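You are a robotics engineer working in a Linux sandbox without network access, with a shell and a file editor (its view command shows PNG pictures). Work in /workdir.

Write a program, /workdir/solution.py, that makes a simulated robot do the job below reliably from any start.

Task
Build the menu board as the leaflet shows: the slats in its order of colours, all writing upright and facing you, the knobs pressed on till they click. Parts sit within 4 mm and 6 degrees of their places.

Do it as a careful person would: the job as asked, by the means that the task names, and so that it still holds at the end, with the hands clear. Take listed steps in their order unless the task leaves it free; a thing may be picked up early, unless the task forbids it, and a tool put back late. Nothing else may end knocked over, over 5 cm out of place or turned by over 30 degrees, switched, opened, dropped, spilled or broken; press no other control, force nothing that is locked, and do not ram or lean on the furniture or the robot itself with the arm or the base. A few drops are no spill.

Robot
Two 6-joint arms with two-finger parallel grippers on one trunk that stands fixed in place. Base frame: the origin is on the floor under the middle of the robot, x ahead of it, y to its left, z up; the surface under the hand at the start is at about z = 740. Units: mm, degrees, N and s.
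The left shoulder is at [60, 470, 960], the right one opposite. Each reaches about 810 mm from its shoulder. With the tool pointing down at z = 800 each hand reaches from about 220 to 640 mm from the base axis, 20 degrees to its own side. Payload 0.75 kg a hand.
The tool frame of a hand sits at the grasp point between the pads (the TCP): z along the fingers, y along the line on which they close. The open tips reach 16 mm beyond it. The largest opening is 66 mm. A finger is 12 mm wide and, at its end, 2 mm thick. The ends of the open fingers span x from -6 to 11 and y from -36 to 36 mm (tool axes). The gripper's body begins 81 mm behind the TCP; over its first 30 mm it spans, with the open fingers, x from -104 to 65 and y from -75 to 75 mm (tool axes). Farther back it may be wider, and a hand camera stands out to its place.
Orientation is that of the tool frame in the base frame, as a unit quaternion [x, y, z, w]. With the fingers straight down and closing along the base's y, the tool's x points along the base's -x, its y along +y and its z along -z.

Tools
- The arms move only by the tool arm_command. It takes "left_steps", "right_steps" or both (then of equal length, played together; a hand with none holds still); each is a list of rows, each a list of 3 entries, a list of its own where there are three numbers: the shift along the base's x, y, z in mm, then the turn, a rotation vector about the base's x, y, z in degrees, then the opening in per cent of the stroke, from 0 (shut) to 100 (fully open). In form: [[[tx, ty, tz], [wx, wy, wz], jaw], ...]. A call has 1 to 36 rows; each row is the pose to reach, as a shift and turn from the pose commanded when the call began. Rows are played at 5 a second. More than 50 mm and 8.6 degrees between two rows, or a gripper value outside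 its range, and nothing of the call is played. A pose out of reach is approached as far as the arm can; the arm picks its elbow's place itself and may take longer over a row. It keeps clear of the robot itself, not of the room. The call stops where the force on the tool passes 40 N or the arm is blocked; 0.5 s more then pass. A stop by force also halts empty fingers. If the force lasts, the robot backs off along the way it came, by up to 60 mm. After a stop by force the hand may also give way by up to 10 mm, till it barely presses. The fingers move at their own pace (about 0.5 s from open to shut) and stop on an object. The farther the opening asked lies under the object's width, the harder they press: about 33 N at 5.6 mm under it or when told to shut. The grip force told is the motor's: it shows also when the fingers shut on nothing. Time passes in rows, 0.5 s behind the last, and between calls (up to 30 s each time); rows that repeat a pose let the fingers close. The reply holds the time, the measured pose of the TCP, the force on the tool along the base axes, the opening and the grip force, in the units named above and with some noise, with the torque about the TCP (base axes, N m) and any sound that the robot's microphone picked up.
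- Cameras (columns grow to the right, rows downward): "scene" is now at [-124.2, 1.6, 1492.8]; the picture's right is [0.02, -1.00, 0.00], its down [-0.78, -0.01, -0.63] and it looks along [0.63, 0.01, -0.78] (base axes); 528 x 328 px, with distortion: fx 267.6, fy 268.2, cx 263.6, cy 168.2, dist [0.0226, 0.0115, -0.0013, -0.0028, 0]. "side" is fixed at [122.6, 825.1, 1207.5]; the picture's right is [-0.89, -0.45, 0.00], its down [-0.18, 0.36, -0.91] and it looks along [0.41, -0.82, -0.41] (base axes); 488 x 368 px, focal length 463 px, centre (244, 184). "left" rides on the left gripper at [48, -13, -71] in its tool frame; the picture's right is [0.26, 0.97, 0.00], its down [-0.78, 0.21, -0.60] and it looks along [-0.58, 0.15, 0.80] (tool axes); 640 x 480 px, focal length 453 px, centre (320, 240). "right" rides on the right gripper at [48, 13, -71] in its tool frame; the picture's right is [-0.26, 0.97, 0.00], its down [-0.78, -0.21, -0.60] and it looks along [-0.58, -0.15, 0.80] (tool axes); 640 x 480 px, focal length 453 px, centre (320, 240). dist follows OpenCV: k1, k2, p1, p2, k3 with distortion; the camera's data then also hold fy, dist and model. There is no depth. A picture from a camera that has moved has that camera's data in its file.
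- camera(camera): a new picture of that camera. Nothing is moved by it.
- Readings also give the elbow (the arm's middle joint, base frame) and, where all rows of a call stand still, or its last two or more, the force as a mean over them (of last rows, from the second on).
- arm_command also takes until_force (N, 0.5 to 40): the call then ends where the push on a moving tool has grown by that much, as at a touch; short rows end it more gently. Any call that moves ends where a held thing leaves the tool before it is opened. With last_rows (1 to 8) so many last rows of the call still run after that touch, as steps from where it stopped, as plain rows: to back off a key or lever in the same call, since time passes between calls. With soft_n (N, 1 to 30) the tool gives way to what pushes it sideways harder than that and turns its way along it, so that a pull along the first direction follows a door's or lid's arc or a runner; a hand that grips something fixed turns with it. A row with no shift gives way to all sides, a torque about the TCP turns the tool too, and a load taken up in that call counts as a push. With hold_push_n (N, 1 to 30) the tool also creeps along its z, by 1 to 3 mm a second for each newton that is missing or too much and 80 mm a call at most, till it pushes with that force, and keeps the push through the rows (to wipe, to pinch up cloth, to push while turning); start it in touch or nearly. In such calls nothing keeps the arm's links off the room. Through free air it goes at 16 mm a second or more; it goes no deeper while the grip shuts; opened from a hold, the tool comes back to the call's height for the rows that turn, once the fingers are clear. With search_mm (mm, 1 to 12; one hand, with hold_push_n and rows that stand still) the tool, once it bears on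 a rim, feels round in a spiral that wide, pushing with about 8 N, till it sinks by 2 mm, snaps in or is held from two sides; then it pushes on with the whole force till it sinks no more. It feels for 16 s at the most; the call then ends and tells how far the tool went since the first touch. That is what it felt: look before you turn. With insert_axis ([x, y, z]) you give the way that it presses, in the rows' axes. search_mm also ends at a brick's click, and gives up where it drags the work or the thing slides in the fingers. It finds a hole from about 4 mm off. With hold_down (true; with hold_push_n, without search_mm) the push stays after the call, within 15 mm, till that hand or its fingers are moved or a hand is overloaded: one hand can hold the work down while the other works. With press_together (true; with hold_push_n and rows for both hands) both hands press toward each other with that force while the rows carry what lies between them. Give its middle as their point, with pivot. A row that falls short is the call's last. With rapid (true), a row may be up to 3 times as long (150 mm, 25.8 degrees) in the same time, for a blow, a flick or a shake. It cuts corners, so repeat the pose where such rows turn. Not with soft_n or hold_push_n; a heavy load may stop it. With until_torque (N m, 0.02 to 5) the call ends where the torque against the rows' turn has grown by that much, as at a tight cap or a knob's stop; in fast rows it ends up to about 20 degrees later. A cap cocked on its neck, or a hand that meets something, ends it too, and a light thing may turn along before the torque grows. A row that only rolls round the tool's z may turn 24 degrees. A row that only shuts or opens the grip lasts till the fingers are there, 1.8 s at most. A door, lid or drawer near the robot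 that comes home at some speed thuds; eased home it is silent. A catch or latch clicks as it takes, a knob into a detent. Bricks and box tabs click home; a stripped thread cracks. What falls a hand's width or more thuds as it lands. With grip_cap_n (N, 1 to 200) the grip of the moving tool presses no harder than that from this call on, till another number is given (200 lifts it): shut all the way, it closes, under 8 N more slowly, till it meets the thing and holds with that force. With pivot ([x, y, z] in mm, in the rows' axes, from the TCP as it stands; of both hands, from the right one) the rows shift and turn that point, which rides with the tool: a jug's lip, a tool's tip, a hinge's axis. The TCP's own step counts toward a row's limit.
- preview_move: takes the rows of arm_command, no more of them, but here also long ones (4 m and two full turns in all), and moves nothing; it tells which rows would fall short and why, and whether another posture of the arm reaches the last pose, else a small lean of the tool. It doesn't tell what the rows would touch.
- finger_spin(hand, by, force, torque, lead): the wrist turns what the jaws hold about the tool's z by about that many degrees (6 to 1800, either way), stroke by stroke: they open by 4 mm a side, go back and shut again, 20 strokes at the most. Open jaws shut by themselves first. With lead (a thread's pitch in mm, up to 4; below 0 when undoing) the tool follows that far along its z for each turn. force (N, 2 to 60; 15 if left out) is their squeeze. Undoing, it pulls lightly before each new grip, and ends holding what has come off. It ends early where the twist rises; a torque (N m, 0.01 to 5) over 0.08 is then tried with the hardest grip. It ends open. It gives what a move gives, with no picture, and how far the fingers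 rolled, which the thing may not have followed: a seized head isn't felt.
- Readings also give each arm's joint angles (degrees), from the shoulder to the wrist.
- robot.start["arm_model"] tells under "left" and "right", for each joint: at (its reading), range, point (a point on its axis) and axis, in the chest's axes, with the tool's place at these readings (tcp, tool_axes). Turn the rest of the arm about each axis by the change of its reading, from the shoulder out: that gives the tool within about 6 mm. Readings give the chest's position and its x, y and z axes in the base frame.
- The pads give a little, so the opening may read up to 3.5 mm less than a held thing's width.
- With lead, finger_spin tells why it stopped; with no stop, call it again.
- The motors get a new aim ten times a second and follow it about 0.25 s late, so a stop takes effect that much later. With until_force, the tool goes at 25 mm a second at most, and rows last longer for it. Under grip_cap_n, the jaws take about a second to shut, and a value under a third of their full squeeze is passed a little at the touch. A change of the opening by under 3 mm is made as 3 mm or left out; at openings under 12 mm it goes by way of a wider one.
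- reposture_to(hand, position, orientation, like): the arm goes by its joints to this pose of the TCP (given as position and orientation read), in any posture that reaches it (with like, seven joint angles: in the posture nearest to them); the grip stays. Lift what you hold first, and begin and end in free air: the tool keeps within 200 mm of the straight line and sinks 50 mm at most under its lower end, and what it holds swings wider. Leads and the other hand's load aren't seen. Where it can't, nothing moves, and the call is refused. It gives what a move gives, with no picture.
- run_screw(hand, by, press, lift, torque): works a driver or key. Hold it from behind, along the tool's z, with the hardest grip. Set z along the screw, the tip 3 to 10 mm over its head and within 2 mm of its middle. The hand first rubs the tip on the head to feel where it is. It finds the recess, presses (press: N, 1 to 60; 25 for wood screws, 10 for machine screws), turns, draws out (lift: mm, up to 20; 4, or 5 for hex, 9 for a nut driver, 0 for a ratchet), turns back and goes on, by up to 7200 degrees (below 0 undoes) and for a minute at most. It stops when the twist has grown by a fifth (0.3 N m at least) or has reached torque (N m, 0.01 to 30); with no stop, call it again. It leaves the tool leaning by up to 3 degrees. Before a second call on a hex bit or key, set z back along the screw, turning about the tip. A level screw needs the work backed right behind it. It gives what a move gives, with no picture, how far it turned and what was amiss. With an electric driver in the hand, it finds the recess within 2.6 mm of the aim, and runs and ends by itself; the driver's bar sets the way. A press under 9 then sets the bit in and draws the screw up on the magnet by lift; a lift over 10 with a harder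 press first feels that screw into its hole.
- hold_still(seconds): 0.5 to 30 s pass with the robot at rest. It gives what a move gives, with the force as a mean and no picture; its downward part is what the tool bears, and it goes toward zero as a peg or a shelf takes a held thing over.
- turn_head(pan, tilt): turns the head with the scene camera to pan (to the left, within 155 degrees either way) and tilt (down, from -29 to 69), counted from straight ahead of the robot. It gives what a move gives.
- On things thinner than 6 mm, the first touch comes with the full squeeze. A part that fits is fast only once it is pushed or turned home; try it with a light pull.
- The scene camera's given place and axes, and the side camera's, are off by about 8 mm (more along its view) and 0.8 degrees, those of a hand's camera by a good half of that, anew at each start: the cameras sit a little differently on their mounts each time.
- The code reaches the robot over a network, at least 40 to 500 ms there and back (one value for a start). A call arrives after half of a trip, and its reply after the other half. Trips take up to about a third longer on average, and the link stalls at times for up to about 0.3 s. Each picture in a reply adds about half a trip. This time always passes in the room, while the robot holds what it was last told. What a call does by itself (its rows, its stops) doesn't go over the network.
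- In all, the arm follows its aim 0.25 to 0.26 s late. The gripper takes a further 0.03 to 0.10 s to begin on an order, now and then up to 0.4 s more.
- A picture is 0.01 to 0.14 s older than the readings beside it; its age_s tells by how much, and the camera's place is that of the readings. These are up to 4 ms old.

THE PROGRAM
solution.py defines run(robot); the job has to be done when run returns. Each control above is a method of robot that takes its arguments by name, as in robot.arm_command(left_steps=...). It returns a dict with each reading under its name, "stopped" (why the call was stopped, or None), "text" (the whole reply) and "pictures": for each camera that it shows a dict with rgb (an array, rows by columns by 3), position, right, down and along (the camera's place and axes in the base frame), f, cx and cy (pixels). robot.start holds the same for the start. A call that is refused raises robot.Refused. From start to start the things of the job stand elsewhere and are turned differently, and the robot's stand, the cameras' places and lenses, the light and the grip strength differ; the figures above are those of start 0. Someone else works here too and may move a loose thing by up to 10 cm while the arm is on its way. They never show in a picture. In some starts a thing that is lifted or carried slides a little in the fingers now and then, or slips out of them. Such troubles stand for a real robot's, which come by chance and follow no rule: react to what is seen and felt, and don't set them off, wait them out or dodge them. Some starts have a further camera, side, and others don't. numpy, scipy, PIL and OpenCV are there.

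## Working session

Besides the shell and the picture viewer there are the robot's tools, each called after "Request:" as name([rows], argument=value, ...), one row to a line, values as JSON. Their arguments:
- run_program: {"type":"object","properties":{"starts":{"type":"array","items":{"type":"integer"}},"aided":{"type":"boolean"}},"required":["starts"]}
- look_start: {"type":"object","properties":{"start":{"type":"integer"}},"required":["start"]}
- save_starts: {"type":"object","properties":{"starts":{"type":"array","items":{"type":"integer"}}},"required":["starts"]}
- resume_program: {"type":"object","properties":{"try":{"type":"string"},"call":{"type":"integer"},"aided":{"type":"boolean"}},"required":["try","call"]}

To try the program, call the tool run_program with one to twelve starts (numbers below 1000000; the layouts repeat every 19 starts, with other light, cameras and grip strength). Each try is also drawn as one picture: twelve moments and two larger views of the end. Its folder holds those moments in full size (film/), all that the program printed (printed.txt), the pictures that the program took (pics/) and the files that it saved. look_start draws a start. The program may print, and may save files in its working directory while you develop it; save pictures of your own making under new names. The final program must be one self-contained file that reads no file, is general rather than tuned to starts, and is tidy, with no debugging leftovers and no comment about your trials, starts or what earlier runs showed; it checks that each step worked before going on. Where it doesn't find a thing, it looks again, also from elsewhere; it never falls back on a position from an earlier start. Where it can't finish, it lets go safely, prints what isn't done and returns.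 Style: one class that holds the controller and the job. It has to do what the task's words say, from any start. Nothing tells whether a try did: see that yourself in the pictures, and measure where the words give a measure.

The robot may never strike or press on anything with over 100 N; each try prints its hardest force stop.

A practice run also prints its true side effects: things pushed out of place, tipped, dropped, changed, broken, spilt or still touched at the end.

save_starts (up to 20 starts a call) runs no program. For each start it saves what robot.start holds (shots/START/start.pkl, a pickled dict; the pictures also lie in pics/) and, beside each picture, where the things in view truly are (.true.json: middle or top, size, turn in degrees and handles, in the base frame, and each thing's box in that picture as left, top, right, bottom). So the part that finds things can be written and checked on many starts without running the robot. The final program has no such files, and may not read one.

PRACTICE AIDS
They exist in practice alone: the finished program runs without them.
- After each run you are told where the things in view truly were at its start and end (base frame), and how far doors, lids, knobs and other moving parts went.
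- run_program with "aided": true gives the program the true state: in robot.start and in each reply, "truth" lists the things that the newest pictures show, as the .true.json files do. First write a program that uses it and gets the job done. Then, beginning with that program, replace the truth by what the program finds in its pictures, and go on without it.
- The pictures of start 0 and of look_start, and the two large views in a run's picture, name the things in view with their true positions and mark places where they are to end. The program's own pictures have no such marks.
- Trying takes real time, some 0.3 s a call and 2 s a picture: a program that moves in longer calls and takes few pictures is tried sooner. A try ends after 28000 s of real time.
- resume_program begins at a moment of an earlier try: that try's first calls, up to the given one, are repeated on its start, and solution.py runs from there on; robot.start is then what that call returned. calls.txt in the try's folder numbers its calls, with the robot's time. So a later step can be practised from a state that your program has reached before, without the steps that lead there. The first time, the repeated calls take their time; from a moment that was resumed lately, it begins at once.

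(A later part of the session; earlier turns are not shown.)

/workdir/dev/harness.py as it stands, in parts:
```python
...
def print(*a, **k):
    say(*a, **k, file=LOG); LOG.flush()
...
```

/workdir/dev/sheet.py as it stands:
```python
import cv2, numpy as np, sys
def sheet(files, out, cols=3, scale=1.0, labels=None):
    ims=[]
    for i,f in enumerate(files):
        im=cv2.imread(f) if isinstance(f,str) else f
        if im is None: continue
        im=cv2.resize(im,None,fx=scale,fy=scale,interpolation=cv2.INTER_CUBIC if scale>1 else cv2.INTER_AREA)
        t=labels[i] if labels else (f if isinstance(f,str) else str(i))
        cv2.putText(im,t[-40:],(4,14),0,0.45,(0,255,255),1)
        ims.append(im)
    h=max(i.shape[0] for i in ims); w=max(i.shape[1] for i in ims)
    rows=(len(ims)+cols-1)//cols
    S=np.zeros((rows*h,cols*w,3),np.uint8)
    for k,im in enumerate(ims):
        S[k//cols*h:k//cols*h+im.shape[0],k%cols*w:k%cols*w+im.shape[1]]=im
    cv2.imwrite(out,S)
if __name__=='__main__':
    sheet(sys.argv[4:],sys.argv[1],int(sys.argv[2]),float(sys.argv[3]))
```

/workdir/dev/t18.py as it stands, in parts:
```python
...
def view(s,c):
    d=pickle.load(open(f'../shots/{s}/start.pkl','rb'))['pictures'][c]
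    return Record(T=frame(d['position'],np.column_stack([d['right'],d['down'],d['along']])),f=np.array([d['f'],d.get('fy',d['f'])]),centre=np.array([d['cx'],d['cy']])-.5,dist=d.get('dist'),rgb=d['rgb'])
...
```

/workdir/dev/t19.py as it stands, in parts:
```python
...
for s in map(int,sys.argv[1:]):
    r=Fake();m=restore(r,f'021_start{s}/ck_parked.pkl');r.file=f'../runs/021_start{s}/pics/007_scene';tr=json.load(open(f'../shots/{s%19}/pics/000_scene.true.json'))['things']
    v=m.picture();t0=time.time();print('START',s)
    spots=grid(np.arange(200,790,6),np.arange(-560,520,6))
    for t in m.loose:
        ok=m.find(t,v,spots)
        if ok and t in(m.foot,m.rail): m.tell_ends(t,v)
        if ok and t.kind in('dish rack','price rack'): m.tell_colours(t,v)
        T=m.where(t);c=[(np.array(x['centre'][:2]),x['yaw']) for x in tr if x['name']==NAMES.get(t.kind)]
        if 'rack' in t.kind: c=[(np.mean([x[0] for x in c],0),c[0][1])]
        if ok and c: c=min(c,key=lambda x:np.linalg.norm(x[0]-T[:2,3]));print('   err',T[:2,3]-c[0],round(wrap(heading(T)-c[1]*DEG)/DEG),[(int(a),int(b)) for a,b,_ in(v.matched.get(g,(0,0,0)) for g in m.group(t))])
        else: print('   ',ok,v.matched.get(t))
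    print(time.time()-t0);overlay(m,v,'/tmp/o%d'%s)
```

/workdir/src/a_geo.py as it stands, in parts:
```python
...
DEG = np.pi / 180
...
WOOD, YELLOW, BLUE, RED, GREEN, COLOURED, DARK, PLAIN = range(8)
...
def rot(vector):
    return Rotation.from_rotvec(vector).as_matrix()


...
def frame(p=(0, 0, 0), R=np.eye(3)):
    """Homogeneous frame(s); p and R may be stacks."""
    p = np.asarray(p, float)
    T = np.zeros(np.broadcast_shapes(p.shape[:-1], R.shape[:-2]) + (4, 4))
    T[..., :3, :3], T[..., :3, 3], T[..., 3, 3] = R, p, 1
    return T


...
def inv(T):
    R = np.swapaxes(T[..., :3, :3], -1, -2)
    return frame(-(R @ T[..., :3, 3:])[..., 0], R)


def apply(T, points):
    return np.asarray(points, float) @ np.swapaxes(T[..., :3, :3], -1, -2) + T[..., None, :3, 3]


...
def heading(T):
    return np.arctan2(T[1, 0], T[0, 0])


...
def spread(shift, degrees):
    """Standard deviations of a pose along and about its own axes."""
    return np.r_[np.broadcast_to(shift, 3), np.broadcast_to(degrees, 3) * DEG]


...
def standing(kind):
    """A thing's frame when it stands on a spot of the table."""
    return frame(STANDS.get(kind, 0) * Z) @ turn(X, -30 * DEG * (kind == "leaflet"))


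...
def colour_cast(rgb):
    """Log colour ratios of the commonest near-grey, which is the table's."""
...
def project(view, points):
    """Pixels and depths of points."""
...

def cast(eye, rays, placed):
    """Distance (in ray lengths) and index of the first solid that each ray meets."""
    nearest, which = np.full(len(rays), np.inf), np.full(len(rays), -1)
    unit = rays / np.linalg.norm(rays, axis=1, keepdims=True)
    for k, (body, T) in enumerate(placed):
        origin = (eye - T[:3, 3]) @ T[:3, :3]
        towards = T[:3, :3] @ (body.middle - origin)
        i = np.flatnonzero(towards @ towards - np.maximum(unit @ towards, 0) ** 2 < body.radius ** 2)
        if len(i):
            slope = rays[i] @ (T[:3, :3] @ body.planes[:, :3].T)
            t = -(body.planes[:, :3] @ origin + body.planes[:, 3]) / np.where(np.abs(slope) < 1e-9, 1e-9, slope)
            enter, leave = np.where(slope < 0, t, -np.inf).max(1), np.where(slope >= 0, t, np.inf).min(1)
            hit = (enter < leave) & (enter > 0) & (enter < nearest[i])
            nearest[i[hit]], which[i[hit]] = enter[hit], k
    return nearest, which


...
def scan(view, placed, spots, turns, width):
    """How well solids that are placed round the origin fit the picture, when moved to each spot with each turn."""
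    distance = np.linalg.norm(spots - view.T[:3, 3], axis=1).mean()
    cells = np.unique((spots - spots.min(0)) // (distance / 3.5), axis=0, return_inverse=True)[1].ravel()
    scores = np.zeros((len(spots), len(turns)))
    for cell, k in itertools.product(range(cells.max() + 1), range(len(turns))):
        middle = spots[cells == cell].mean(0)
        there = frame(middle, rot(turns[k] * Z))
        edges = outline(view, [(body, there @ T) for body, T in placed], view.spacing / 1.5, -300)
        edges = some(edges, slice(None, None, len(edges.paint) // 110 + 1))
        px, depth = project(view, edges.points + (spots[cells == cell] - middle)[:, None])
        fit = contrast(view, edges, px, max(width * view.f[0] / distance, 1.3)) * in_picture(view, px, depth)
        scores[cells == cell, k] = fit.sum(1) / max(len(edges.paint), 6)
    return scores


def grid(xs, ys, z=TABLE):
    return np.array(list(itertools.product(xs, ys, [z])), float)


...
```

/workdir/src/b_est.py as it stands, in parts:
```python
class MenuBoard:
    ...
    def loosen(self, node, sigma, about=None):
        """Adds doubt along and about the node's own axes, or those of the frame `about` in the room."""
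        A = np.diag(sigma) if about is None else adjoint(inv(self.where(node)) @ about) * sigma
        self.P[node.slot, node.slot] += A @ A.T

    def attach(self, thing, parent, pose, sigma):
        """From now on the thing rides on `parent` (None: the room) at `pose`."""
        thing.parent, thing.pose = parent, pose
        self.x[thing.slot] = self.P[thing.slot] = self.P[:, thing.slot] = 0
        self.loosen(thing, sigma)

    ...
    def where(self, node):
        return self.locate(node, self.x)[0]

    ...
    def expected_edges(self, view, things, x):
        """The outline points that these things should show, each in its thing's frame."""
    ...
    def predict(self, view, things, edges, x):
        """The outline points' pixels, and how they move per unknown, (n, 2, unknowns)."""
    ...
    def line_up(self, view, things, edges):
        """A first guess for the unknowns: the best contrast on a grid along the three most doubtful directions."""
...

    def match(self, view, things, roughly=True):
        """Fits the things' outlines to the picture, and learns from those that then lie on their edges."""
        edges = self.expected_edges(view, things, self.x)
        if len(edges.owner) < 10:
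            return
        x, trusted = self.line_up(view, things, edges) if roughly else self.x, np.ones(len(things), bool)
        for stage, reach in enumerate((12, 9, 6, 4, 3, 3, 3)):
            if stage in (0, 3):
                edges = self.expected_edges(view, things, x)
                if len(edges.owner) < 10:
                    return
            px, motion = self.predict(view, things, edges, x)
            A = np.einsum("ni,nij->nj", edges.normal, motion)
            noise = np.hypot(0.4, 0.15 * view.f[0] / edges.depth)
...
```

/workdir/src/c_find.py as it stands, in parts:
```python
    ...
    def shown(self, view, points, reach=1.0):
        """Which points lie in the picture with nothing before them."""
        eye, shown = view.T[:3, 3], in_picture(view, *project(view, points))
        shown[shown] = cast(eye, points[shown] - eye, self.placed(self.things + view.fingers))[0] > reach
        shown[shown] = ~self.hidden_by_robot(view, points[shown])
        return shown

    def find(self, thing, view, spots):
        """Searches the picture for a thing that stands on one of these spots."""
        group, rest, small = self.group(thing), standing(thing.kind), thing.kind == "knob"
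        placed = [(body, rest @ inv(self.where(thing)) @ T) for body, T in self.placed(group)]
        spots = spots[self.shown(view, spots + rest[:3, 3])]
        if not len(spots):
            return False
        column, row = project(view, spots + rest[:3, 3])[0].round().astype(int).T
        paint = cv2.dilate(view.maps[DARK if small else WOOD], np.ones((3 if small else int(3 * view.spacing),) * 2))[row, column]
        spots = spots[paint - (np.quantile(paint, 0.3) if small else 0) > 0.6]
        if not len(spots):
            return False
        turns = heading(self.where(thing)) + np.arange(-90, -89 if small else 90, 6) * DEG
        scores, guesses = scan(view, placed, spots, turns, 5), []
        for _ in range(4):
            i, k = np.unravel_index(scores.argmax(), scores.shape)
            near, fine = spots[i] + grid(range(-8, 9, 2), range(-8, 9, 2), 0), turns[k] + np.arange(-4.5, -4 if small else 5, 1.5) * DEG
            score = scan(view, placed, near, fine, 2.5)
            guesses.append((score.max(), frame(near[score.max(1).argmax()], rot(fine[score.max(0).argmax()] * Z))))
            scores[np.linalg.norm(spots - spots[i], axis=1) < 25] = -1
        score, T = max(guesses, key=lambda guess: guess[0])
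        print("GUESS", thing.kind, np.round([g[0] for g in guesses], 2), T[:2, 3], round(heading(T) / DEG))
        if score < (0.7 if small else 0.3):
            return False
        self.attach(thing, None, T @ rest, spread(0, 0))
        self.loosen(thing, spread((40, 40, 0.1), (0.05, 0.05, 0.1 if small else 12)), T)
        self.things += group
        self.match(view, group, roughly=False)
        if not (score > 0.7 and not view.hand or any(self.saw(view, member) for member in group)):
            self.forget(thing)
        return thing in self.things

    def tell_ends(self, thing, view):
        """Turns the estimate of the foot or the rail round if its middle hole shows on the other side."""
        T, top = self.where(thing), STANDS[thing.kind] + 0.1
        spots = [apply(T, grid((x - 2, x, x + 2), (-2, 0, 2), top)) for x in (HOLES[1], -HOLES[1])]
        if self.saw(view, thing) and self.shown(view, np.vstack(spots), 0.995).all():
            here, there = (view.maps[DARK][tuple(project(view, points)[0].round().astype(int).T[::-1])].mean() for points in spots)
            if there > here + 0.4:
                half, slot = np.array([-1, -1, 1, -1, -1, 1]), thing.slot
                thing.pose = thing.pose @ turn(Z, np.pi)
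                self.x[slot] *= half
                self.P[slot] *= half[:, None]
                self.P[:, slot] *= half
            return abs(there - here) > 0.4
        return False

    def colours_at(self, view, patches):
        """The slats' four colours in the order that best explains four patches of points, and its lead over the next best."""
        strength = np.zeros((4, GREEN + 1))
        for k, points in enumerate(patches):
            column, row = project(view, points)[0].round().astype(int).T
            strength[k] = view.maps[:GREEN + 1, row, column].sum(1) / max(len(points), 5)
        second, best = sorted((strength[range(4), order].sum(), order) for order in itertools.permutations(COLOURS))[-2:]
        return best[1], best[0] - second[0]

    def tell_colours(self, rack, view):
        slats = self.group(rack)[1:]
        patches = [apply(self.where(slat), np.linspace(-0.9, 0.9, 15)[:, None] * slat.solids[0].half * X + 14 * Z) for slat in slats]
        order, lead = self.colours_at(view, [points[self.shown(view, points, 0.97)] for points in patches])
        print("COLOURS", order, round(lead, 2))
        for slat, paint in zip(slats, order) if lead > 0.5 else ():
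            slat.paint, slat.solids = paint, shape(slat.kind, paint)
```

```bash
cd /workdir/dev && ls ../runs/021_start19/pics; cat ../runs/021_start19/calls.txt | cut -c1-100; sed -i "s#r.file=f'../runs/021_start{s}/pics/007_scene'#r.file=sorted(glob.glob(f'../runs/021_start{s}/pics/*_scene.png'))[-1][:-4]#" t19.py
python3 t19.py 19 20 21 22 23 24 25 26 27 28 | awk '/GUESS/{printf "%s", $0; next} /COLOURS/{printf " %s", $0; next}{print}' | sed 's/GUESS //; s/np.float64//g; s/np.int64//g; s/np.//g' | cut -c1-170; python3 sheet.py /tmp/a.png 3 0.6 /tmp/o19.jpg /tmp/o2[0-8].jpg
```

```text
000_left.json
000_left.png
000_right.json
000_right.png
000_scene.json
000_scene.png
000_side.json
000_side.png
002_left.json
002_left.png
004_right.json
004_right.png
008_scene.json
008_scene.png
1 1.0 s reposture_to
2 1.2 s camera
3 2.5 s reposture_to
4 2.7 s camera
5 6.9 s arm_command
6 10.2 s arm_command
7 10.4 s camera
START 19
leaflet [0.66 0.59 0.61 0.46] [770. -26.] -87    True ((67.0), (67), True_)
dish rack [0.53 0.47 0.35 0.37] [424. 314.] -100 COLOURS (2, 4, 1, 3) 1.94   err [-16.15  39.08] 0 [(26, 46), (27, 41), (25, 29), (23, 28), (25, 28)]
post rack [0.62 0.33 0.36 0.28] [ 412. -286.] -97   err [-18.51  34.82] 0 [(31, 37), (9, 14), (7, 11), (9, 19)]
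price rack [0.55 0.45 0.41 0.3 ] [ 482. -194.] -93 COLOURS (3, 1, 4, 2) 1.82   err [-25.6   34.44] 1 [(13, 23), (11, 14), (10, 14), (10, 14), (11, 13)]
foot [0.72 0.42 0.38 0.37] [536.  24.] -134   err [-20.65  31.44] 1 [(95, 96)]
rail [0.76 0.52 0.54 0.56] [354.  60.] -84   err [-17.55  28.75] 0 [(77, 86)]
knob [1.   0.93 0.95 0.56] [ 632. -316.] 176   err [-27.78  39.3 ] -16 [(10, 10)]
knob [0.91 0.96 0.9  0.6 ] [ 292. -142.] 176   err [-17.  28.] -159 [(0, 0)]
knob [0.91 0.9  0.6  0.99] [ 626. -314.] 176   err [-28.14  39.06] -16 [(10, 10)]
10.283048868179321
START 20
leaflet [0.74 0.68 0.54 0.42] [622. -30.] -97    True ((70.0), (71), True_)
dish rack [0.52 0.43 0.35 0.33] [406. 356.] -93 COLOURS (2, 4, 1, 3) 1.94   err [-14.68  32.24] -1 [(25, 45), (26, 41), (23, 28), (23, 28), (25, 27)]
post rack [0.57 0.46 0.25 0.29] [ 522. -300.] -99   err [-31.05  30.13] -1 [(24, 35), (10, 15), (3, 8), (10, 20)]
price rack [0.54 0.36 0.43 0.23] [ 412. -200.] -84 COLOURS (3, 1, 4, 2) 1.88   err [-32.35  26.47] 0 [(19, 34), (11, 16), (10, 15), (10, 14), (12, 14)]
foot [0.67 0.36 0.37 0.41] [468.  12.] -97   err [-21.7   20.94] -1 [(104, 104)]
rail [0.75 0.56 0.55 0.5 ] [234. 284.] -84   err [-14.87  25.01] 0 [(65, 73)]
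knob [0.96 1.   0.93 0.57] [ 280. -382.] 176   err [-25.  24.] -56 [(9, 11)]
knob [0.96 0.93 1.   0.57] [ 280. -382.] 176   err [-25.  24.] -56 [(0, 0)]
knob [0.96 0.93 1.   0.57] [ 280. -382.] 176   err [-25.  24.] -56 [(0, 0)]
10.727747917175293
START 21
leaflet [0.82 0.63 0.67 0.31] [ 490. -434.] -10    True None
dish rack [0.44 0.28 0.32 0.32] [458. 294.] -73 COLOURS (2, 4, 1, 3) 1.58   err [-9.75  0.45] -1 [(8, 29), (24, 35), (19, 24), (19, 23), (16, 21)]
post rack [0.25 0.24 0.23 0.25] [558. -34.] -25    False None
price rack [0.31 0.3  0.2  0.24] [782. -16.] -4    False ((7.0), (32), False_)
foot [0.66 0.43 0.41 0.41] [560. -64.] -115   err [-4.92 -6.77] 0 [(71, 77)]
rail [0.73 0.51 0.52 0.48] [276. 104.] -88   err [-11.41  -5.81] 179 [(47, 76)]
knob [0.95 0.94 0.95 0.86] [ 414. -110.] 176   err [-19.  -9.] -21 [(0, 0)]
knob [0.95 0.94 0.86 0.72] [356. -74.] 176   err [-14.  -9.] 134 [(0, 0)]
knob [0.94 0.86 0.93 0.72] [ 368. -154.] 176   err [-15.  -9.] -178 [(0, 0)]
10.901058435440063
START 22
leaflet [0.68 0.51 0.45 0.42] [734. -52.] -87    True ((62.0), (64), True_)
dish rack [0.34 0.33 0.39 0.24] [396. 308.] -57 COLOURS (2, 4, 1, 3) 1.88   err [-27.69   4.81] -2 [(13, 38), (20, 29), (22, 29), (23, 27), (21, 26)]
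post rack [0.54 0.33 0.33 0.32] [ 340. -326.] -88   err [-40.98  -4.97] -1 [(29, 40), (13, 20), (15, 20), (21, 33)]
price rack [0.35 0.28 0.27 0.2 ] [ 348. -190.] -91 COLOURS (3, 1, 4, 2) 1.83   err [-46.14   0.08] -1 [(15, 31), (12, 21), (10, 15), (9, 14), (11, 14)]
foot [0.54 0.31 0.34 0.31] [492.  22.] -69   err [-37.9   -2.14] -1 [(95, 97)]
rail [0.48 0.61 0.47 0.42] [316.   2.] -97   err [-37.21  -1.48] -1 [(70, 86)]
knob [0.97 0.96 1.   0.67] [ 550. -216.] 176   err [-48.05  -3.13] -172 [(10, 10)]
knob [0.96 0.96 0.66 0.59] [ 430. -442.] 176   err [-48.  -4.] -43 [(0, 0)]
knob [0.96 0.96 0.66 0.59] [ 308. -428.] 176   err [-45.  -4.] 46 [(0, 0)]
10.267919540405273
START 23
leaflet [0.77 0.55 0.51 0.46] [ 746. -148.] -91    True ((58.0), (58), True_)
dish rack [0.57 0.41 0.4  0.36] [502. 282.] -72 COLOURS (2, 4, 1, 3) 1.9   err [-5.03  4.51] -2 [(7, 24), (21, 33), (21, 23), (18, 22), (18, 21)]
post rack [0.59 0.46 0.31 0.28] [ 444. -354.] -90   err [-19.57  -2.46] 0 [(25, 30), (17, 25), (14, 25), (15, 30)]
price rack [0.51 0.4  0.36 0.25] [ 518. -216.] -103 COLOURS (3, 1, 4, 2) 1.32   err [-23.31  -2.9 ] -2 [(7, 20), (10, 13), (7, 13), (9, 13), (9, 12)]
foot [0.73 0.55 0.43 0.48] [512.   2.] -51   err [-13.77  -4.24] -1 [(76, 82)]
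rail [0.79 0.61 0.61 0.53] [348. -40.] -88   err [-14.28  -2.66] -1 [(65, 74)]
knob [0.94 0.99 0.89 0.81] [ 282. -382.] 176   err [-20.  -3.] -138 [(0, 0)]
knob [0.94 0.89 0.81 0.95] [ 280. -380.] 176   err [-22.  -1.] -138 [(0, 0)]
knob [0.94 0.89 0.81 0.67] [ 308. -236.] 176   err [-18.  -3.] 37 [(0, 0)]
10.47434115409851
START 24
leaflet [0.87 0.56 0.58 0.61] [648.  32.] -82    True ((63.0), (63), True_)
dish rack [0.41 0.41 0.34 0.34] [422. 338.] -97 COLOURS (4, 1, 3, 2) 0.56   err [39.33 -3.92] -1 [(17, 34), (16, 34), (17, 34), (21, 32), (0, 31)]
post rack [0.68 0.5  0.32 0.34] [ 468. -300.] -96   err [-27.12   3.32] -1 [(24, 32), (14, 17), (8, 12), (13, 21)]
price rack [0.57 0.4  0.47 0.3 ] [ 350. -208.] -90 COLOURS (3, 1, 4, 2) 1.77   err [-31.74   0.8 ] 0 [(24, 31), (12, 19), (10, 19), (10, 14), (9, 13)]
foot [0.82 0.53 0.55 0.49] [436.  26.] -114   err [-26.52  -0.32] 1 [(86, 94)]
rail [0.95 0.66 0.64 0.54] [282. -26.] -97   err [-26.52  -0.78] 0 [(77, 82)]
knob [0.7  0.6  0.67 0.69] [276. 432.] 176   err [ 59. 479.] -177 [(6, 10)]
knob [0.6  0.67 0.69 0.62] [254. 288.] 176    False None
knob [0.6  0.67 0.69 0.62] [254. 288.] 176    False None
11.045500755310059
START 25
leaflet [0.77 0.47 0.35 0.61] [674. -80.] -99    True ((69.0), (69), True_)
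dish rack [0.58 0.46 0.43 0.36] [452. 300.] -72 COLOURS (2, 4, 1, 3) 1.98   err [-17.24  17.05] -2 [(21, 34), (27, 30), (27, 30), (24, 28), (26, 27)]
post rack [0.64 0.42 0.48 0.36] [ 442. -356.] -81   err [-28.68   3.69] 0 [(37, 38), (19, 24), (18, 28), (23, 37)]
price rack [0.62 0.49 0.42 0.29] [ 452. -240.] -96 COLOURS (3, 1, 4, 2) 1.55   err [-30.71   4.75] 0 [(13, 23), (11, 14), (10, 14), (9, 13), (9, 13)]
foot [0.9  0.45 0.47 0.53] [472. -20.] -111   err [-21.67   4.35] 0 [(100, 100)]
rail [0.9  0.63 0.55 0.66] [276.  52.] -94   err [-19.57   4.63] -1 [(81, 89)]
knob [0.98 0.96 0.96 0.59] [ 278. -344.] 176   err [-24.76   1.53] -13 [(11, 12)]
knob [0.96 0.96 0.58 0.57] [ 236. -364.] 176   err [-25.   0.] -84 [(9, 10)]
knob [0.96 0.58 0.57 0.55] [338.  70.] 176   err [-21.13   5.51] 67 [(10, 10)]
12.380456447601318
START 26
leaflet [0.45 0.39 0.48 0.36] [ 542. -350.] -6    False ((6.0), (13), False_)
dish rack [0.42 0.34 0.36 0.3 ] [444. 316.] -85 COLOURS (2, 4, 1, 3) 1.86   err [-15.87  13.23] -1 [(15, 33), (28, 30), (24, 29), (22, 28), (22, 27)]
post rack [0.58 0.43 0.25 0.27] [ 510. -294.] -90   err [-23.59 -10.27] -16 [(18, 35), (14, 19), (7, 14), (14, 30)]
price rack [0.44 0.37 0.35 0.26] [ 480. -182.] -97 COLOURS (3, 1, 4, 2) 1.68   err [-24.05  11.12] 0 [(15, 27), (12, 15), (10, 14), (9, 14), (12, 14)]
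foot [0.67 0.39 0.37 0.33] [530.  48.] -115   err [-16.33  10.11] 0 [(92, 99)]
rail [0.71 0.5  0.42 0.4 ] [278. 174.] -93   err [-17.31  11.27] 0 [(83, 91)]
knob [1.   0.98 0.99 0.78] [ 322. -398.] 176   err [-20.01   5.66] -120 [(10, 12)]
knob [0.99 0.98 0.76 0.59] [ 422. -414.] 176   err [-20.8    5.46] -2 [(12, 13)]
knob [0.98 0.78 0.63 0.95] [ 340. -334.] 176   err [-20.08   4.56] 152 [(10, 12)]
11.318013191223145
START 27
leaflet [0.78 0.34 0.7  0.37] [ 728. -182.] -79    True ((48.0), (50), True_)
dish rack [0.43 0.36 0.36 0.29] [584. 302.] -61 COLOURS (2, 4, 1, 3) 1.32   err [-1.18 14.97] 0 [(12, 30), (18, 29), (13, 25), (10, 13), (14, 16)]
post rack [0.62 0.49 0.4  0.38] [ 576. -364.] -79   err [ 0.7 14.2] 0 [(23, 24), (14, 23), (14, 24), (13, 27)]
price rack [0.44 0.3  0.28 0.25] [ 474. -246.] -87 COLOURS (4, 1, 3, 2) 0.0   err [12.02 13.05] 0 [(14, 23), (5, 16), (5, 16), (5, 15), (8, 15)]
foot [0.75 0.49 0.45 0.46] [482. -34.] -70   err [ 1.4  12.31] 0 [(77, 80)]
rail [0.69 0.59 0.58 0.47] [338.  -8.] -93   err [-2.45 10.57] 180 [(53, 67)]
knob [1.   1.   0.98 0.85] [ 356. -374.] 176   err [-11.  18.] -92 [(0, 0)]
knob [1.   0.98 0.85 0.79] [ 398. -474.] 176   err [-5. 14.] 176 [(0, 0)]
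knob [1.   0.98 0.85 0.79] [ 398. -472.] 176   err [-5. 16.] 176 [(0, 0)]
11.742038011550903
START 28
leaflet [0.29 0.47 0.52 0.4 ] [ 474. -390.] -34    False ((20.0), (46), False_)
dish rack [0.45 0.34 0.37 0.3 ] [396. 234.] -81 COLOURS (2, 4, 1, 3) 1.89   err [-4.85  4.83] 0 [(14, 31), (22, 34), (21, 33), (20, 32), (17, 31)]
post rack [0.6  0.43 0.37 0.35] [ 368. -388.] -84   err [ 22.34 -33.79] 1 [(31, 32), (14, 23), (14, 22), (17, 30)]
price rack [0.51 0.38 0.34 0.35] [ 406. -270.] -75 COLOURS (3, 1, 4, 2) 0.45   err [ 16.25 -25.47] 2 [(19, 26), (10, 16), (4, 15), (7, 15), (9, 15)]
foot [0.89 0.56 0.54 0.54] [502. -26.] -130   err [11.68 -9.81] 2 [(69, 77)]
rail [0.76 0.6  0.62 0.5 ] [322. -54.] -88   err [  4.3  -14.16] 1 [(62, 69)]
knob [1.   0.99 0.85 0.84] [ 618. -324.] 176   err [ 11. -20.] -88 [(0, 0)]
knob [0.99 0.85 0.84 0.81] [ 430. -496.] 176   err [ 10. -30.] 178 [(0, 0)]
knob [0.85 0.84 0.81 0.72] [ 304. -262.] 176   err [  49. -194.] 51 [(0, 0)]
12.49434518814087
```

```bash
cd /workdir/dev && python3 sheet.py /tmp/a.png 2 0.8 /tmp/o21.jpg /tmp/o24.jpg /tmp/o26.jpg /tmp/o28.jpg
```

```text
(no output)
```

View /tmp/a.png

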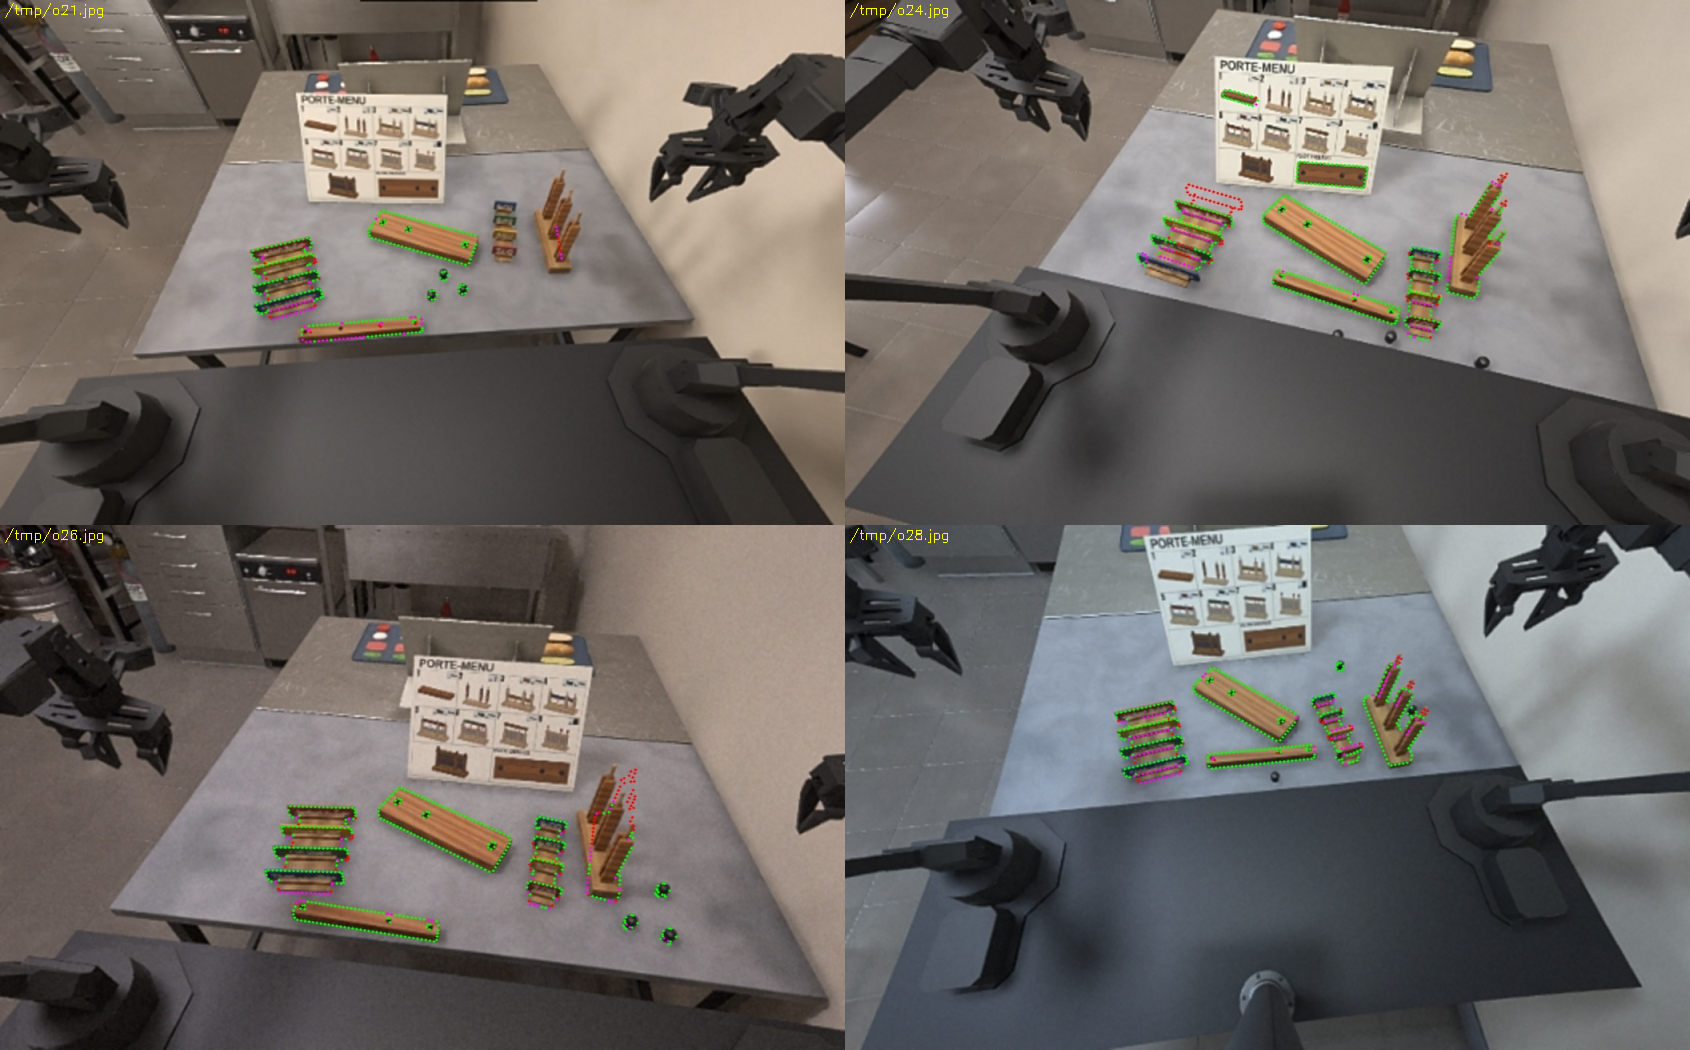

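```bash
cd /workdir && python3 - <<'EOF'
p='src/c_find.py';s=open(p).read()
a=s.index("    def find(self");b=s.index("    def tell_ends")
s=s[:a]+'''    def find(self, thing, view, spots):
        """Searches the picture for a thing that stands on one of these spots."""
        group, rest, small = self.group(thing), standing(thing.kind), thing.kind == "knob"
        placed = [(body, rest @ inv(self.where(thing)) @ T) for body, T in self.placed(group)]
        spots = spots[self.shown(view, spots + rest[:3, 3])]
        if len(spots):
            paint = pixels_at(view, cv2.dilate(view.maps[DARK if small else WOOD], np.ones((3 if small else int(3 * view.spacing),) * 2)), spots + rest[:3, 3])
            spots = spots[paint - (np.quantile(paint, 0.3) if small else 0) > 0.6]
        if not len(spots):
            return False
        swing = {"knob": 0, "leaflet": 30, "foot": 90, "rail": 90}.get(thing.kind, 60)
        turns = heading(self.where(thing)) + np.arange(-swing, swing + 1, 6) * DEG
        scores, guesses = scan(view, placed, spots, turns, 6), [(0, None)]
        for _ in range(7):
            i, k = np.unravel_index(scores.argmax(), scores.shape)
            near, fine = spots[i] + grid(range(-8, 9, 2), range(-8, 9, 2), 0), turns[k] + np.arange(-4.5, -4 if small else 5, 1.5) * DEG
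            score = scan(view, placed, near, fine, 2.5)
            T = frame(near[score.max(1).argmax()], rot(fine[score.max(0).argmax()] * Z))
            if self.shown(view, apply(T @ rest, [0 * Z]), 1.01).all():
                guesses.append((score.max(), T))
            scores[np.linalg.norm(spots - spots[i], axis=1) < 25] = -1
        score, T = max(guesses, key=lambda guess: guess[0])
        print("GUESS", thing.kind, np.sort(np.round([g[0] for g in guesses], 2))[::-1][:4], score and T[:2, 3], score and round(heading(T) / DEG))
        if score < (0.88 if small else 0.32):
            return False
        self.attach(thing, None, T @ rest, spread(0, 0))
        self.loosen(thing, spread((60, 60, 0.1), (0.05, 0.05, 0.1 if small else 12)), T)
        self.things += group
        edges = self.expected_edges(view, group, self.x)
        A = np.einsum("ni,nij->nj", edges.normal, self.predict(view, group, edges, self.x)[1])
        self.P = np.linalg.solve(np.eye(len(self.x)) + self.P @ A.T @ A * (view.spacing * len(A) + 1) ** -1 * 8, self.P)
        return True

'''+s[b:]
s=s.replace('''(view.maps[DARK][tuple(project(view, points)[0].round().astype(int).T[::-1])].mean() for points in spots)''','''(pixels_at(view, view.maps[DARK], points).mean() for points in spots)''')
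s=s.replace('''        strength = np.zeros((4, GREEN + 1))
        for k, points in enumerate(patches):
            column, row = project(view, points)[0].round().astype(int).T
            strength[k] = view.maps[:GREEN + 1, row, column].sum(1) / max(len(points), 5)
''','''        strength = np.array([pixels_at(view, view.maps, points).sum(1) / max(len(points), 5) for points in patches])
''')
open(p,'w').write(s)
p='src/a_geo.py';s=open(p).read()
s=s.replace('''def cast(eye''','''def pixels_at(view, image, points):
    column, row = project(view, points)[0].round().astype(int).T
    return image[..., row, column]


def cast(eye''')
s=s.replace("scores[cells == cell, k] = fit.sum(1) / max(len(edges.paint), 6)","scores[cells == cell, k] = fit.sum(1) / max(len(edges.paint), 6)")
open(p,'w').write(s)
p='src/b_est.py';s=open(p).read()
s=s.replace("def match(self, view, things, roughly=True):","def match(self, view, things):").replace("self.line_up(view, things, edges) if roughly else self.x,","self.line_up(view, things, edges),")
open(p,'w').write(s)
p='dev/t19.py';s=open(p).read()
s=s.replace("np.arange(200,790,6)","np.arange(170,880,6)").replace("        if ok and t in(m.foot,m.rail): m.tell_ends(t,v)\n","").replace("        if ok and t.kind in('dish rack','price rack'): m.tell_colours(t,v)\n","")
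s=s.replace(",[(int(a),int(b)) for a,b,_ in(v.matched.get(g,(0,0,0)) for g in m.group(t))])",")").replace("print(time.time()-t0);","")
open(p,'w').write(s)
EOF
cd dev; f(){ awk '/GUESS/{printf "%s", $0; next} /COLOURS/{printf " %s", $0; next}{print}' | sed 's/GUESS //; s/np.float64//g; s/np.int64//g; s/np.//g' | cut -c1-170; }; (python3 t19.py 19 21 22 24 26 | f > /tmp/l1 &  python3 t19.py 20 23 25 27 28 | f > /tmp/l2; wait); paste <(awk '{printf "%-80s\n",$0}' /tmp/l1) /tmp/l2 | sed 's/  */ /g'
```

```text
START 19 	START 20
leaflet [0.66 0.48 0.46 0.35] [770. -26.] -87 True None 	leaflet [0.74 0.55 0.5 0.42] [622. -30.] -97 True None
dish rack [0.56 0.47 0.37 0.35] [426. 312.] -100 err [-2.5 18.75] 1 	dish rack [0.56 0.47 0.38 0.36] [424. 366.] -93 err [ 7.25 12.75] 0
post rack [0.58 0.43 0.33 0.27] [ 436. -302.] -97 err [10.67 24. ] 1 	post rack [0.65 0.42 0.36 0.27] [ 562. -332.] -97 err [13.33 2. ] 0
price rack [0.55 0.45 0.41 0.27] [ 506. -204.] -93 err [ 2.25 27.75] 2 	price rack [0.59 0.46 0.46 0.29] [ 446. -220.] -82 err [6.5 8.5] 1
foot [0.71 0.39 0.38 0.37] [556. 16.] -134 err [ 0. 26.] 1 	foot [0.86 0.5 0.49 0.46] [498. -2.] -96 err [9. 8.] 0
rail [0.62 0.48 0.47 0.45] [374. 56.] -84 err [ 2. 26.] -179 	rail [0.75 0.54 0.53 0.5 ] [256. 268.] -82 err [ 7. 12.] 1
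knob [1. 0.97 0.95 0.88] [ 654. -320.] -94 err [-4. 33.] 74 	knob [0.98 0.96 0.95 0. ] [ 308. -400.] -94 err [3. 6.] 35
knob [0.97 0.95 0.88 0.8 ] [ 312. -146.] -94 err [ 3. 24.] -69 	knob [0.96 0.95 0. ] [386. -30.] -94 err [5. 8.] 66
knob [0.95 0.88 0.8 0.77] [310. -42.] -94 err [ 2. 22.] 111 	knob [0.95 0. ] [398. 124.] -94 err [ 5. 11.] -147
START 21 	START 23
leaflet [0.63 0.5 0.48 0.36] [750. -32.] -94 True None 	leaflet [0.77 0.55 0.51 0.41] [ 746. -148.] -91 True None
dish rack [0.44 0.32 0.32 0.32] [458. 294.] -73 err [ -2.5 -11.25] 2 	dish rack [0.58 0.42 0.4 0.38] [508. 276.] -72 err [ 8. -16.] 0
post rack [0.49 0.39 0.37 0.3 ] [ 538. -424.] -96 err [ 6.67 -8.67] -1 	post rack [0.59 0.48 0.35 0.32] [ 470. -372.] -90 err [ 10. -11.] -1
price rack [0.26 0.21 0.21 0.2 ] [ 580. -298.] -105 False None 	price rack [0.51 0.43 0.41 0.29] [ 542. -224.] -100 err [ 4.5 -10. ] 1
foot [0.54 0.39 0.37 0.36] [568. -60.] -115 err [ 1. -2.] 180 	foot [0.76 0.5 0.49 0.46] [536. -8.] -48 err [ 6. -12.] -179
rail [0.57 0.48 0.46 0.41] [284. 104.] -88 err [-1. -2.] 180 	rail [0.75 0.57 0.55 0.51] [368. -46.] -88 err [ 8. -10.] 0
knob [0.96 0.96 0.94 0.86] [360. -66.] -94 err [-10. -1.] -136 	knob [0.99 0.95 0.89 0.85] [ 304. -384.] -94 err [ 2. -5.] -48
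knob [0.96 0.94 0.86 0.8 ] [ 378. -148.] -94 err [-5. -3.] -88 	knob [0.95 0.89 0.85 0.85] [ 330. -240.] -94 err [ 4. -7.] 127
knob [0.94 0.86 0.8 0.8 ] [ 426. -106.] -94 err [-7. -5.] 69 	knob [0.89 0.85 0.85 0.82] [238. 414.] -94 err [-73. 419.] 157
START 22 	START 25
leaflet [0.68 0.52 0.51 0.36] [734. -52.] -87 True None 	leaflet [0.77 0.57 0.47 0.39] [674. -80.] -99 True None
dish rack [0.47 0.4 0.39 0.33] [414. 294.] -54 err [ 3.25 -13.75] -1 	dish rack [0.61 0.47 0.44 0.41] [458. 302.] -70 err [-5. -1.75] 0
post rack [0.53 0.42 0.32 0.31] [ 376. -344.] -88 err [ 3. -14.] 1 	post rack [0.63 0.43 0.4 0.39] [ 464. -370.] -79 err [-5. 1.] 0
price rack [0.37 0.3 0.27 0.18] [ 382. -190.] -88 err [-5. -2.5] 2 	price rack [0.58 0.48 0.41 0.28] [ 470. -242.] -96 err [-9.25 1.5 ] 0
foot [0.61 0.35 0.35 0.34] [534. 10.] -66 err [ 3. -11.] 1 	foot [0.81 0.49 0.48 0.46] [488. -26.] -111 err [-6. -1.] 0
rail [0.55 0.43 0.42 0.4 ] [354. -4.] -99 err [ 1. -7.] 179 	rail [0.83 0.62 0.59 0.54] [292. 48.] -94 err [-4. 2.] 0
knob [1. 0.96 0.93 0. ] [ 596. -224.] -94 err [ -3. -13.] -82 	knob [0.99 0.96 0.94 0. ] [ 294. -342.] -94 err [-8. 4.] 78
knob [0.96 0.93 0. ] [ 470. -448.] -94 err [ -8. -10.] 47 	knob [0.96 0.94 0. ] [ 252. -360.] -94 err [-9. 4.] 7
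knob [0.93 0. ] [ 346. -432.] -94 err [-7. -8.] 136 	knob [0.94 0. ] [352. 66.] -94 err [-6. 2.] 158
START 24 	START 27
leaflet [0.87 0.6 0.6 0.4 ] [648. 32.] -82 True None 	leaflet [0.78 0.53 0.51 0.49] [ 728. -182.] -79 True None
dish rack [0.41 0.41 0.34 0.28] [368. 340.] -99 err [-7.5 -4.5] -2 	dish rack [0.48 0.38 0.38 0.37] [588. 304.] -63 err [4.5 7.75] 3
post rack [0.69 0.41 0.36 0.32] [ 486. -314.] -96 err [-9.67 -4. ] -1 	post rack [0.62 0.51 0.4 0.4 ] [ 592. -376.] -79 err [18.33 6. ] 0
price rack [0.62 0.46 0.42 0.37] [ 368. -220.] -91 err [-9. -5.] -1 	price rack [0.41 0.29 0.29 0.25] [ 484. -254.] -87 err [23. 0.75] 2
foot [0.83 0.54 0.54 0.5 ] [454. 22.] -115 err [-10. -6.] 180 	foot [0.79 0.49 0.48 0.46] [492. -40.] -69 err [12. 5.] 1
rail [0.91 0.69 0.67 0.61] [300. -28.] -97 err [-8. -3.] 0 	rail [0.67 0.59 0.55 0.51] [348. -12.] -91 err [12. 6.] -179
knob [0.81 0.79 0. ] [ 220. -336.] -94 False None 	knob [1. 0.99 0.99 0.87] [ 376. -382.] -94 err [ 9. 10.] -2
knob [0.81 0.79 0. ] [ 220. -336.] -94 False None 	knob [0.99 0.99 0.87 0.86] [ 348. -334.] -94 err [ 3. 12.] 33
knob [0.81 0.79 0. ] [ 220. -336.] -94 False None 	knob [0.99 0.87 0.86 0.77] [ 414. -478.] -94 err [11. 10.] -93
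START 26 	START 28
leaflet [0.45 0.36 0.36 0.34] [ 720. -156.] -87 True None 	leaflet [0.47 0.47 0.37 0.35] [ 700. -112.] -88 True None
dish rack [0.42 0.36 0.34 0.3 ] [444. 316.] -85 err [-20.5 3.5] -1 	dish rack [0.45 0.37 0.34 0.32] [396. 234.] -81 err [-6.5 -7.75] -1
post rack [0.49 0.46 0.3 0.25] [ 514. -292.] -90 err [-10. 9.] -1 	post rack [0.55 0.43 0.33 0.33] [ 372. -380.] -85 err [ 9. -0.67] 1
price rack [0.45 0.36 0.31 0.26] [ 476. -182.] -99 err [-19.75 11. ] 0 	price rack [0.45 0.33 0.32 0.29] [ 398. -246.] -79 err [ 9.5 -0.5] 0
foot [0.44 0.33 0.32 0.29] [532. 46.] -115 err [-15. 8.] 180 	foot [0.54 0.43 0.42 0.37] [490. -12.] -134 err [-1. 0.] 178
rail [0.56 0.42 0.41 0.37] [284. 166.] -93 err [-12. 5.] -1 	rail [0.6 0.49 0.47 0.44] [318. -38.] -90 err [1. 2.] 0
knob [0.97 0.96 0.96 0.83] [ 342. -324.] -94 err [-18. 15.] -117 	knob [1. 0.91 0.88 0.72] [ 600. -300.] -94 err [-7. 4.] 2
knob [0.96 0.96 0.83 0.65] [ 422. -402.] -94 err [-21. 17.] 88 	knob [0.91 0.88 0.72 0. ] [ 418. -462.] -94 err [-2. 4.] -92
knob [0.96 0.83 0.65 0.64] [ 322. -386.] -94 err [-19. 18.] -30 	knob [0.88 0.72 0. ] [252. -70.] -94 False None
```

```bash
cd /workdir/dev && cat > t20.py <<'EOF'
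exec(open('t15.py').read())
def stat(f):
    rgb=cv2.imread(f)[:,:,::-1];g=colour_cast(rgb)
    im=cv2.GaussianBlur(rgb.astype(np.float32),(0,0),.8)+4
    u=np.log(im[...,0]/im[...,1])-g[0];v=np.log(im[...,2]/im[...,1])-g[1];s=np.hypot(u,v);h=np.degrees(np.arctan2(v,u))
    k=(np.abs(h+52)<25)&(s>.3)&(im.mean(2)>60)
    return '%.2f %.2f n%5d s %.2f %.2f h %.0f'%(*g,k.sum(),*(np.quantile(s[k],[.5,.8]) if k.any() else (0,0)),np.median(h[k]) if k.any() else 0)
for s in range(19,29):
    d=f'../runs/021_start{s}/pics/';print(s,' | '.join(stat(sorted(glob.glob(d+'*_%s.png'%c))[-1]) for c in('scene','left','right')))
for s in range(19):
    d=f'../shots/{s}/pics/';print(s,' | '.join(stat(sorted(glob.glob(d+'*_%s.png'%c))[-1]) for c in('scene','left','right')))
EOF
python3 t20.py
```

```text
19 0.04 -0.05 n 5417 s 0.43 0.49 h -48 | 0.00 0.03 n37711 s 0.50 0.57 h -50 | 0.03 0.01 n53368 s 0.49 0.59 h -52
20 0.09 -0.08 n 5748 s 0.43 0.50 h -50 | 0.04 0.00 n44871 s 0.50 0.55 h -48 | 0.08 -0.03 n37133 s 0.47 0.59 h -53
21 0.10 -0.12 n 3322 s 0.39 0.47 h -46 | 0.07 -0.04 n30687 s 0.50 0.55 h -50 | 0.06 -0.02 n31921 s 0.51 0.55 h -51
22 0.13 -0.15 n 4741 s 0.38 0.46 h -50 | 0.06 -0.03 n56994 s 0.50 0.54 h -51 | 0.02 -0.03 n28686 s 0.50 0.63 h -54
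23 0.07 -0.07 n 3969 s 0.43 0.52 h -49 | 0.03 -0.01 n43716 s 0.53 0.56 h -50 | 0.01 0.03 n28485 s 0.45 0.55 h -55
24 0.02 0.00 n 5964 s 0.49 0.57 h -51 | 0.08 -0.04 n60378 s 0.51 0.55 h -51 | 0.05 -0.03 n58834 s 0.48 0.61 h -52
25 0.05 -0.02 n 5523 s 0.47 0.52 h -49 | -0.01 0.06 n35888 s 0.51 0.56 h -49 | 0.00 0.05 n32290 s 0.49 0.55 h -52
26 0.11 -0.07 n 5391 s 0.42 0.48 h -48 | 0.04 0.03 n36444 s 0.51 0.56 h -51 | 0.04 0.02 n25899 s 0.50 0.59 h -54
27 0.13 -0.09 n 2819 s 0.42 0.49 h -47 | 0.03 0.00 n34182 s 0.54 0.58 h -49 | 0.06 -0.03 n48540 s 0.49 0.55 h -50
28 -0.04 0.02 n 3786 s 0.43 0.47 h -50 | -0.00 0.01 n61067 s 0.52 0.56 h -50 | -0.03 -0.01 n 4042 s 0.42 0.51 h -54
0 0.04 -0.03 n 5596 s 0.48 0.57 h -52 | 0.06 -0.03 n60746 s 0.50 0.54 h -51 | 0.03 -0.00 n44021 s 0.48 0.59 h -53
1 0.07 -0.05 n 2981 s 0.41 0.47 h -47 | 0.06 0.01 n40659 s 0.46 0.55 h -47 | 0.01 0.03 n41871 s 0.50 0.53 h -49
2 0.09 -0.02 n 5463 s 0.47 0.55 h -50 | 0.03 -0.01 n34019 s 0.52 0.57 h -51 | 0.11 -0.05 n33637 s 0.52 0.54 h -51
3 0.06 -0.10 n 5192 s 0.43 0.48 h -50 | 0.07 -0.06 n59896 s 0.52 0.56 h -50 | 0.04 -0.04 n19270 s 0.46 0.53 h -55
4 -0.00 0.00 n 4155 s 0.49 0.57 h -51 | 0.03 -0.01 n51708 s 0.51 0.56 h -50 | 0.06 -0.03 n47049 s 0.50 0.62 h -55
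5 0.12 -0.11 n 3598 s 0.38 0.45 h -49 | 0.06 0.01 n52874 s 0.51 0.55 h -50 | -0.02 0.04 n33629 s 0.47 0.56 h -53
6 0.08 -0.07 n 4875 s 0.45 0.50 h -48 | 0.03 -0.00 n37064 s 0.52 0.56 h -49 | 0.04 -0.01 n44131 s 0.48 0.55 h -53
7 0.07 -0.03 n 5732 s 0.47 0.55 h -50 | 0.02 0.02 n40885 s 0.51 0.56 h -49 | 0.04 -0.03 n40879 s 0.48 0.55 h -54
8 0.06 -0.06 n 3207 s 0.42 0.46 h -46 | 0.08 0.01 n35789 s 0.52 0.55 h -49 | 0.06 -0.02 n41692 s 0.49 0.57 h -54
9 0.07 -0.09 n 4917 s 0.42 0.49 h -50 | 0.01 0.00 n52837 s 0.52 0.56 h -50 | 0.00 -0.02 n 8418 s 0.49 0.55 h -53
10 0.06 -0.12 n 2590 s 0.40 0.45 h -47 | -0.00 0.02 n28411 s 0.50 0.57 h -49 | 0.01 -0.02 n62979 s 0.50 0.54 h -51
11 0.04 -0.04 n 5549 s 0.43 0.49 h -50 | 0.08 -0.01 n44769 s 0.50 0.55 h -51 | 0.01 0.04 n47710 s 0.48 0.59 h -52
12 0.06 -0.03 n 4276 s 0.48 0.54 h -51 | 0.04 0.00 n51735 s 0.49 0.54 h -50 | 0.06 -0.04 n46497 s 0.50 0.58 h -54
13 0.01 0.00 n 6063 s 0.49 0.56 h -50 | 0.02 -0.01 n69113 s 0.52 0.55 h -49 | 0.02 0.00 n41212 s 0.50 0.62 h -55
14 0.04 0.00 n 5986 s 0.48 0.55 h -50 | 0.03 0.04 n52094 s 0.50 0.55 h -50 | 0.06 -0.00 n25666 s 0.51 0.54 h -48
15 0.08 -0.08 n 2475 s 0.41 0.46 h -47 | 0.06 -0.02 n61922 s 0.53 0.57 h -49 | 0.08 -0.02 n33415 s 0.49 0.61 h -54
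16 0.09 -0.05 n 3243 s 0.40 0.46 h -48 | -0.00 0.02 n54573 s 0.51 0.54 h -50 | 0.06 -0.02 n51718 s 0.48 0.59 h -52
17 0.09 -0.12 n 2641 s 0.40 0.45 h -47 | -0.05 0.04 n37224 s 0.48 0.54 h -51 | 0.03 0.01 n40691 s 0.50 0.54 h -54
18 0.11 -0.12 n 2436 s 0.41 0.45 h -47 | 0.04 0.00 n41914 s 0.51 0.56 h -50 | 0.03 0.02 n40544 s 0.50 0.54 h -55
```

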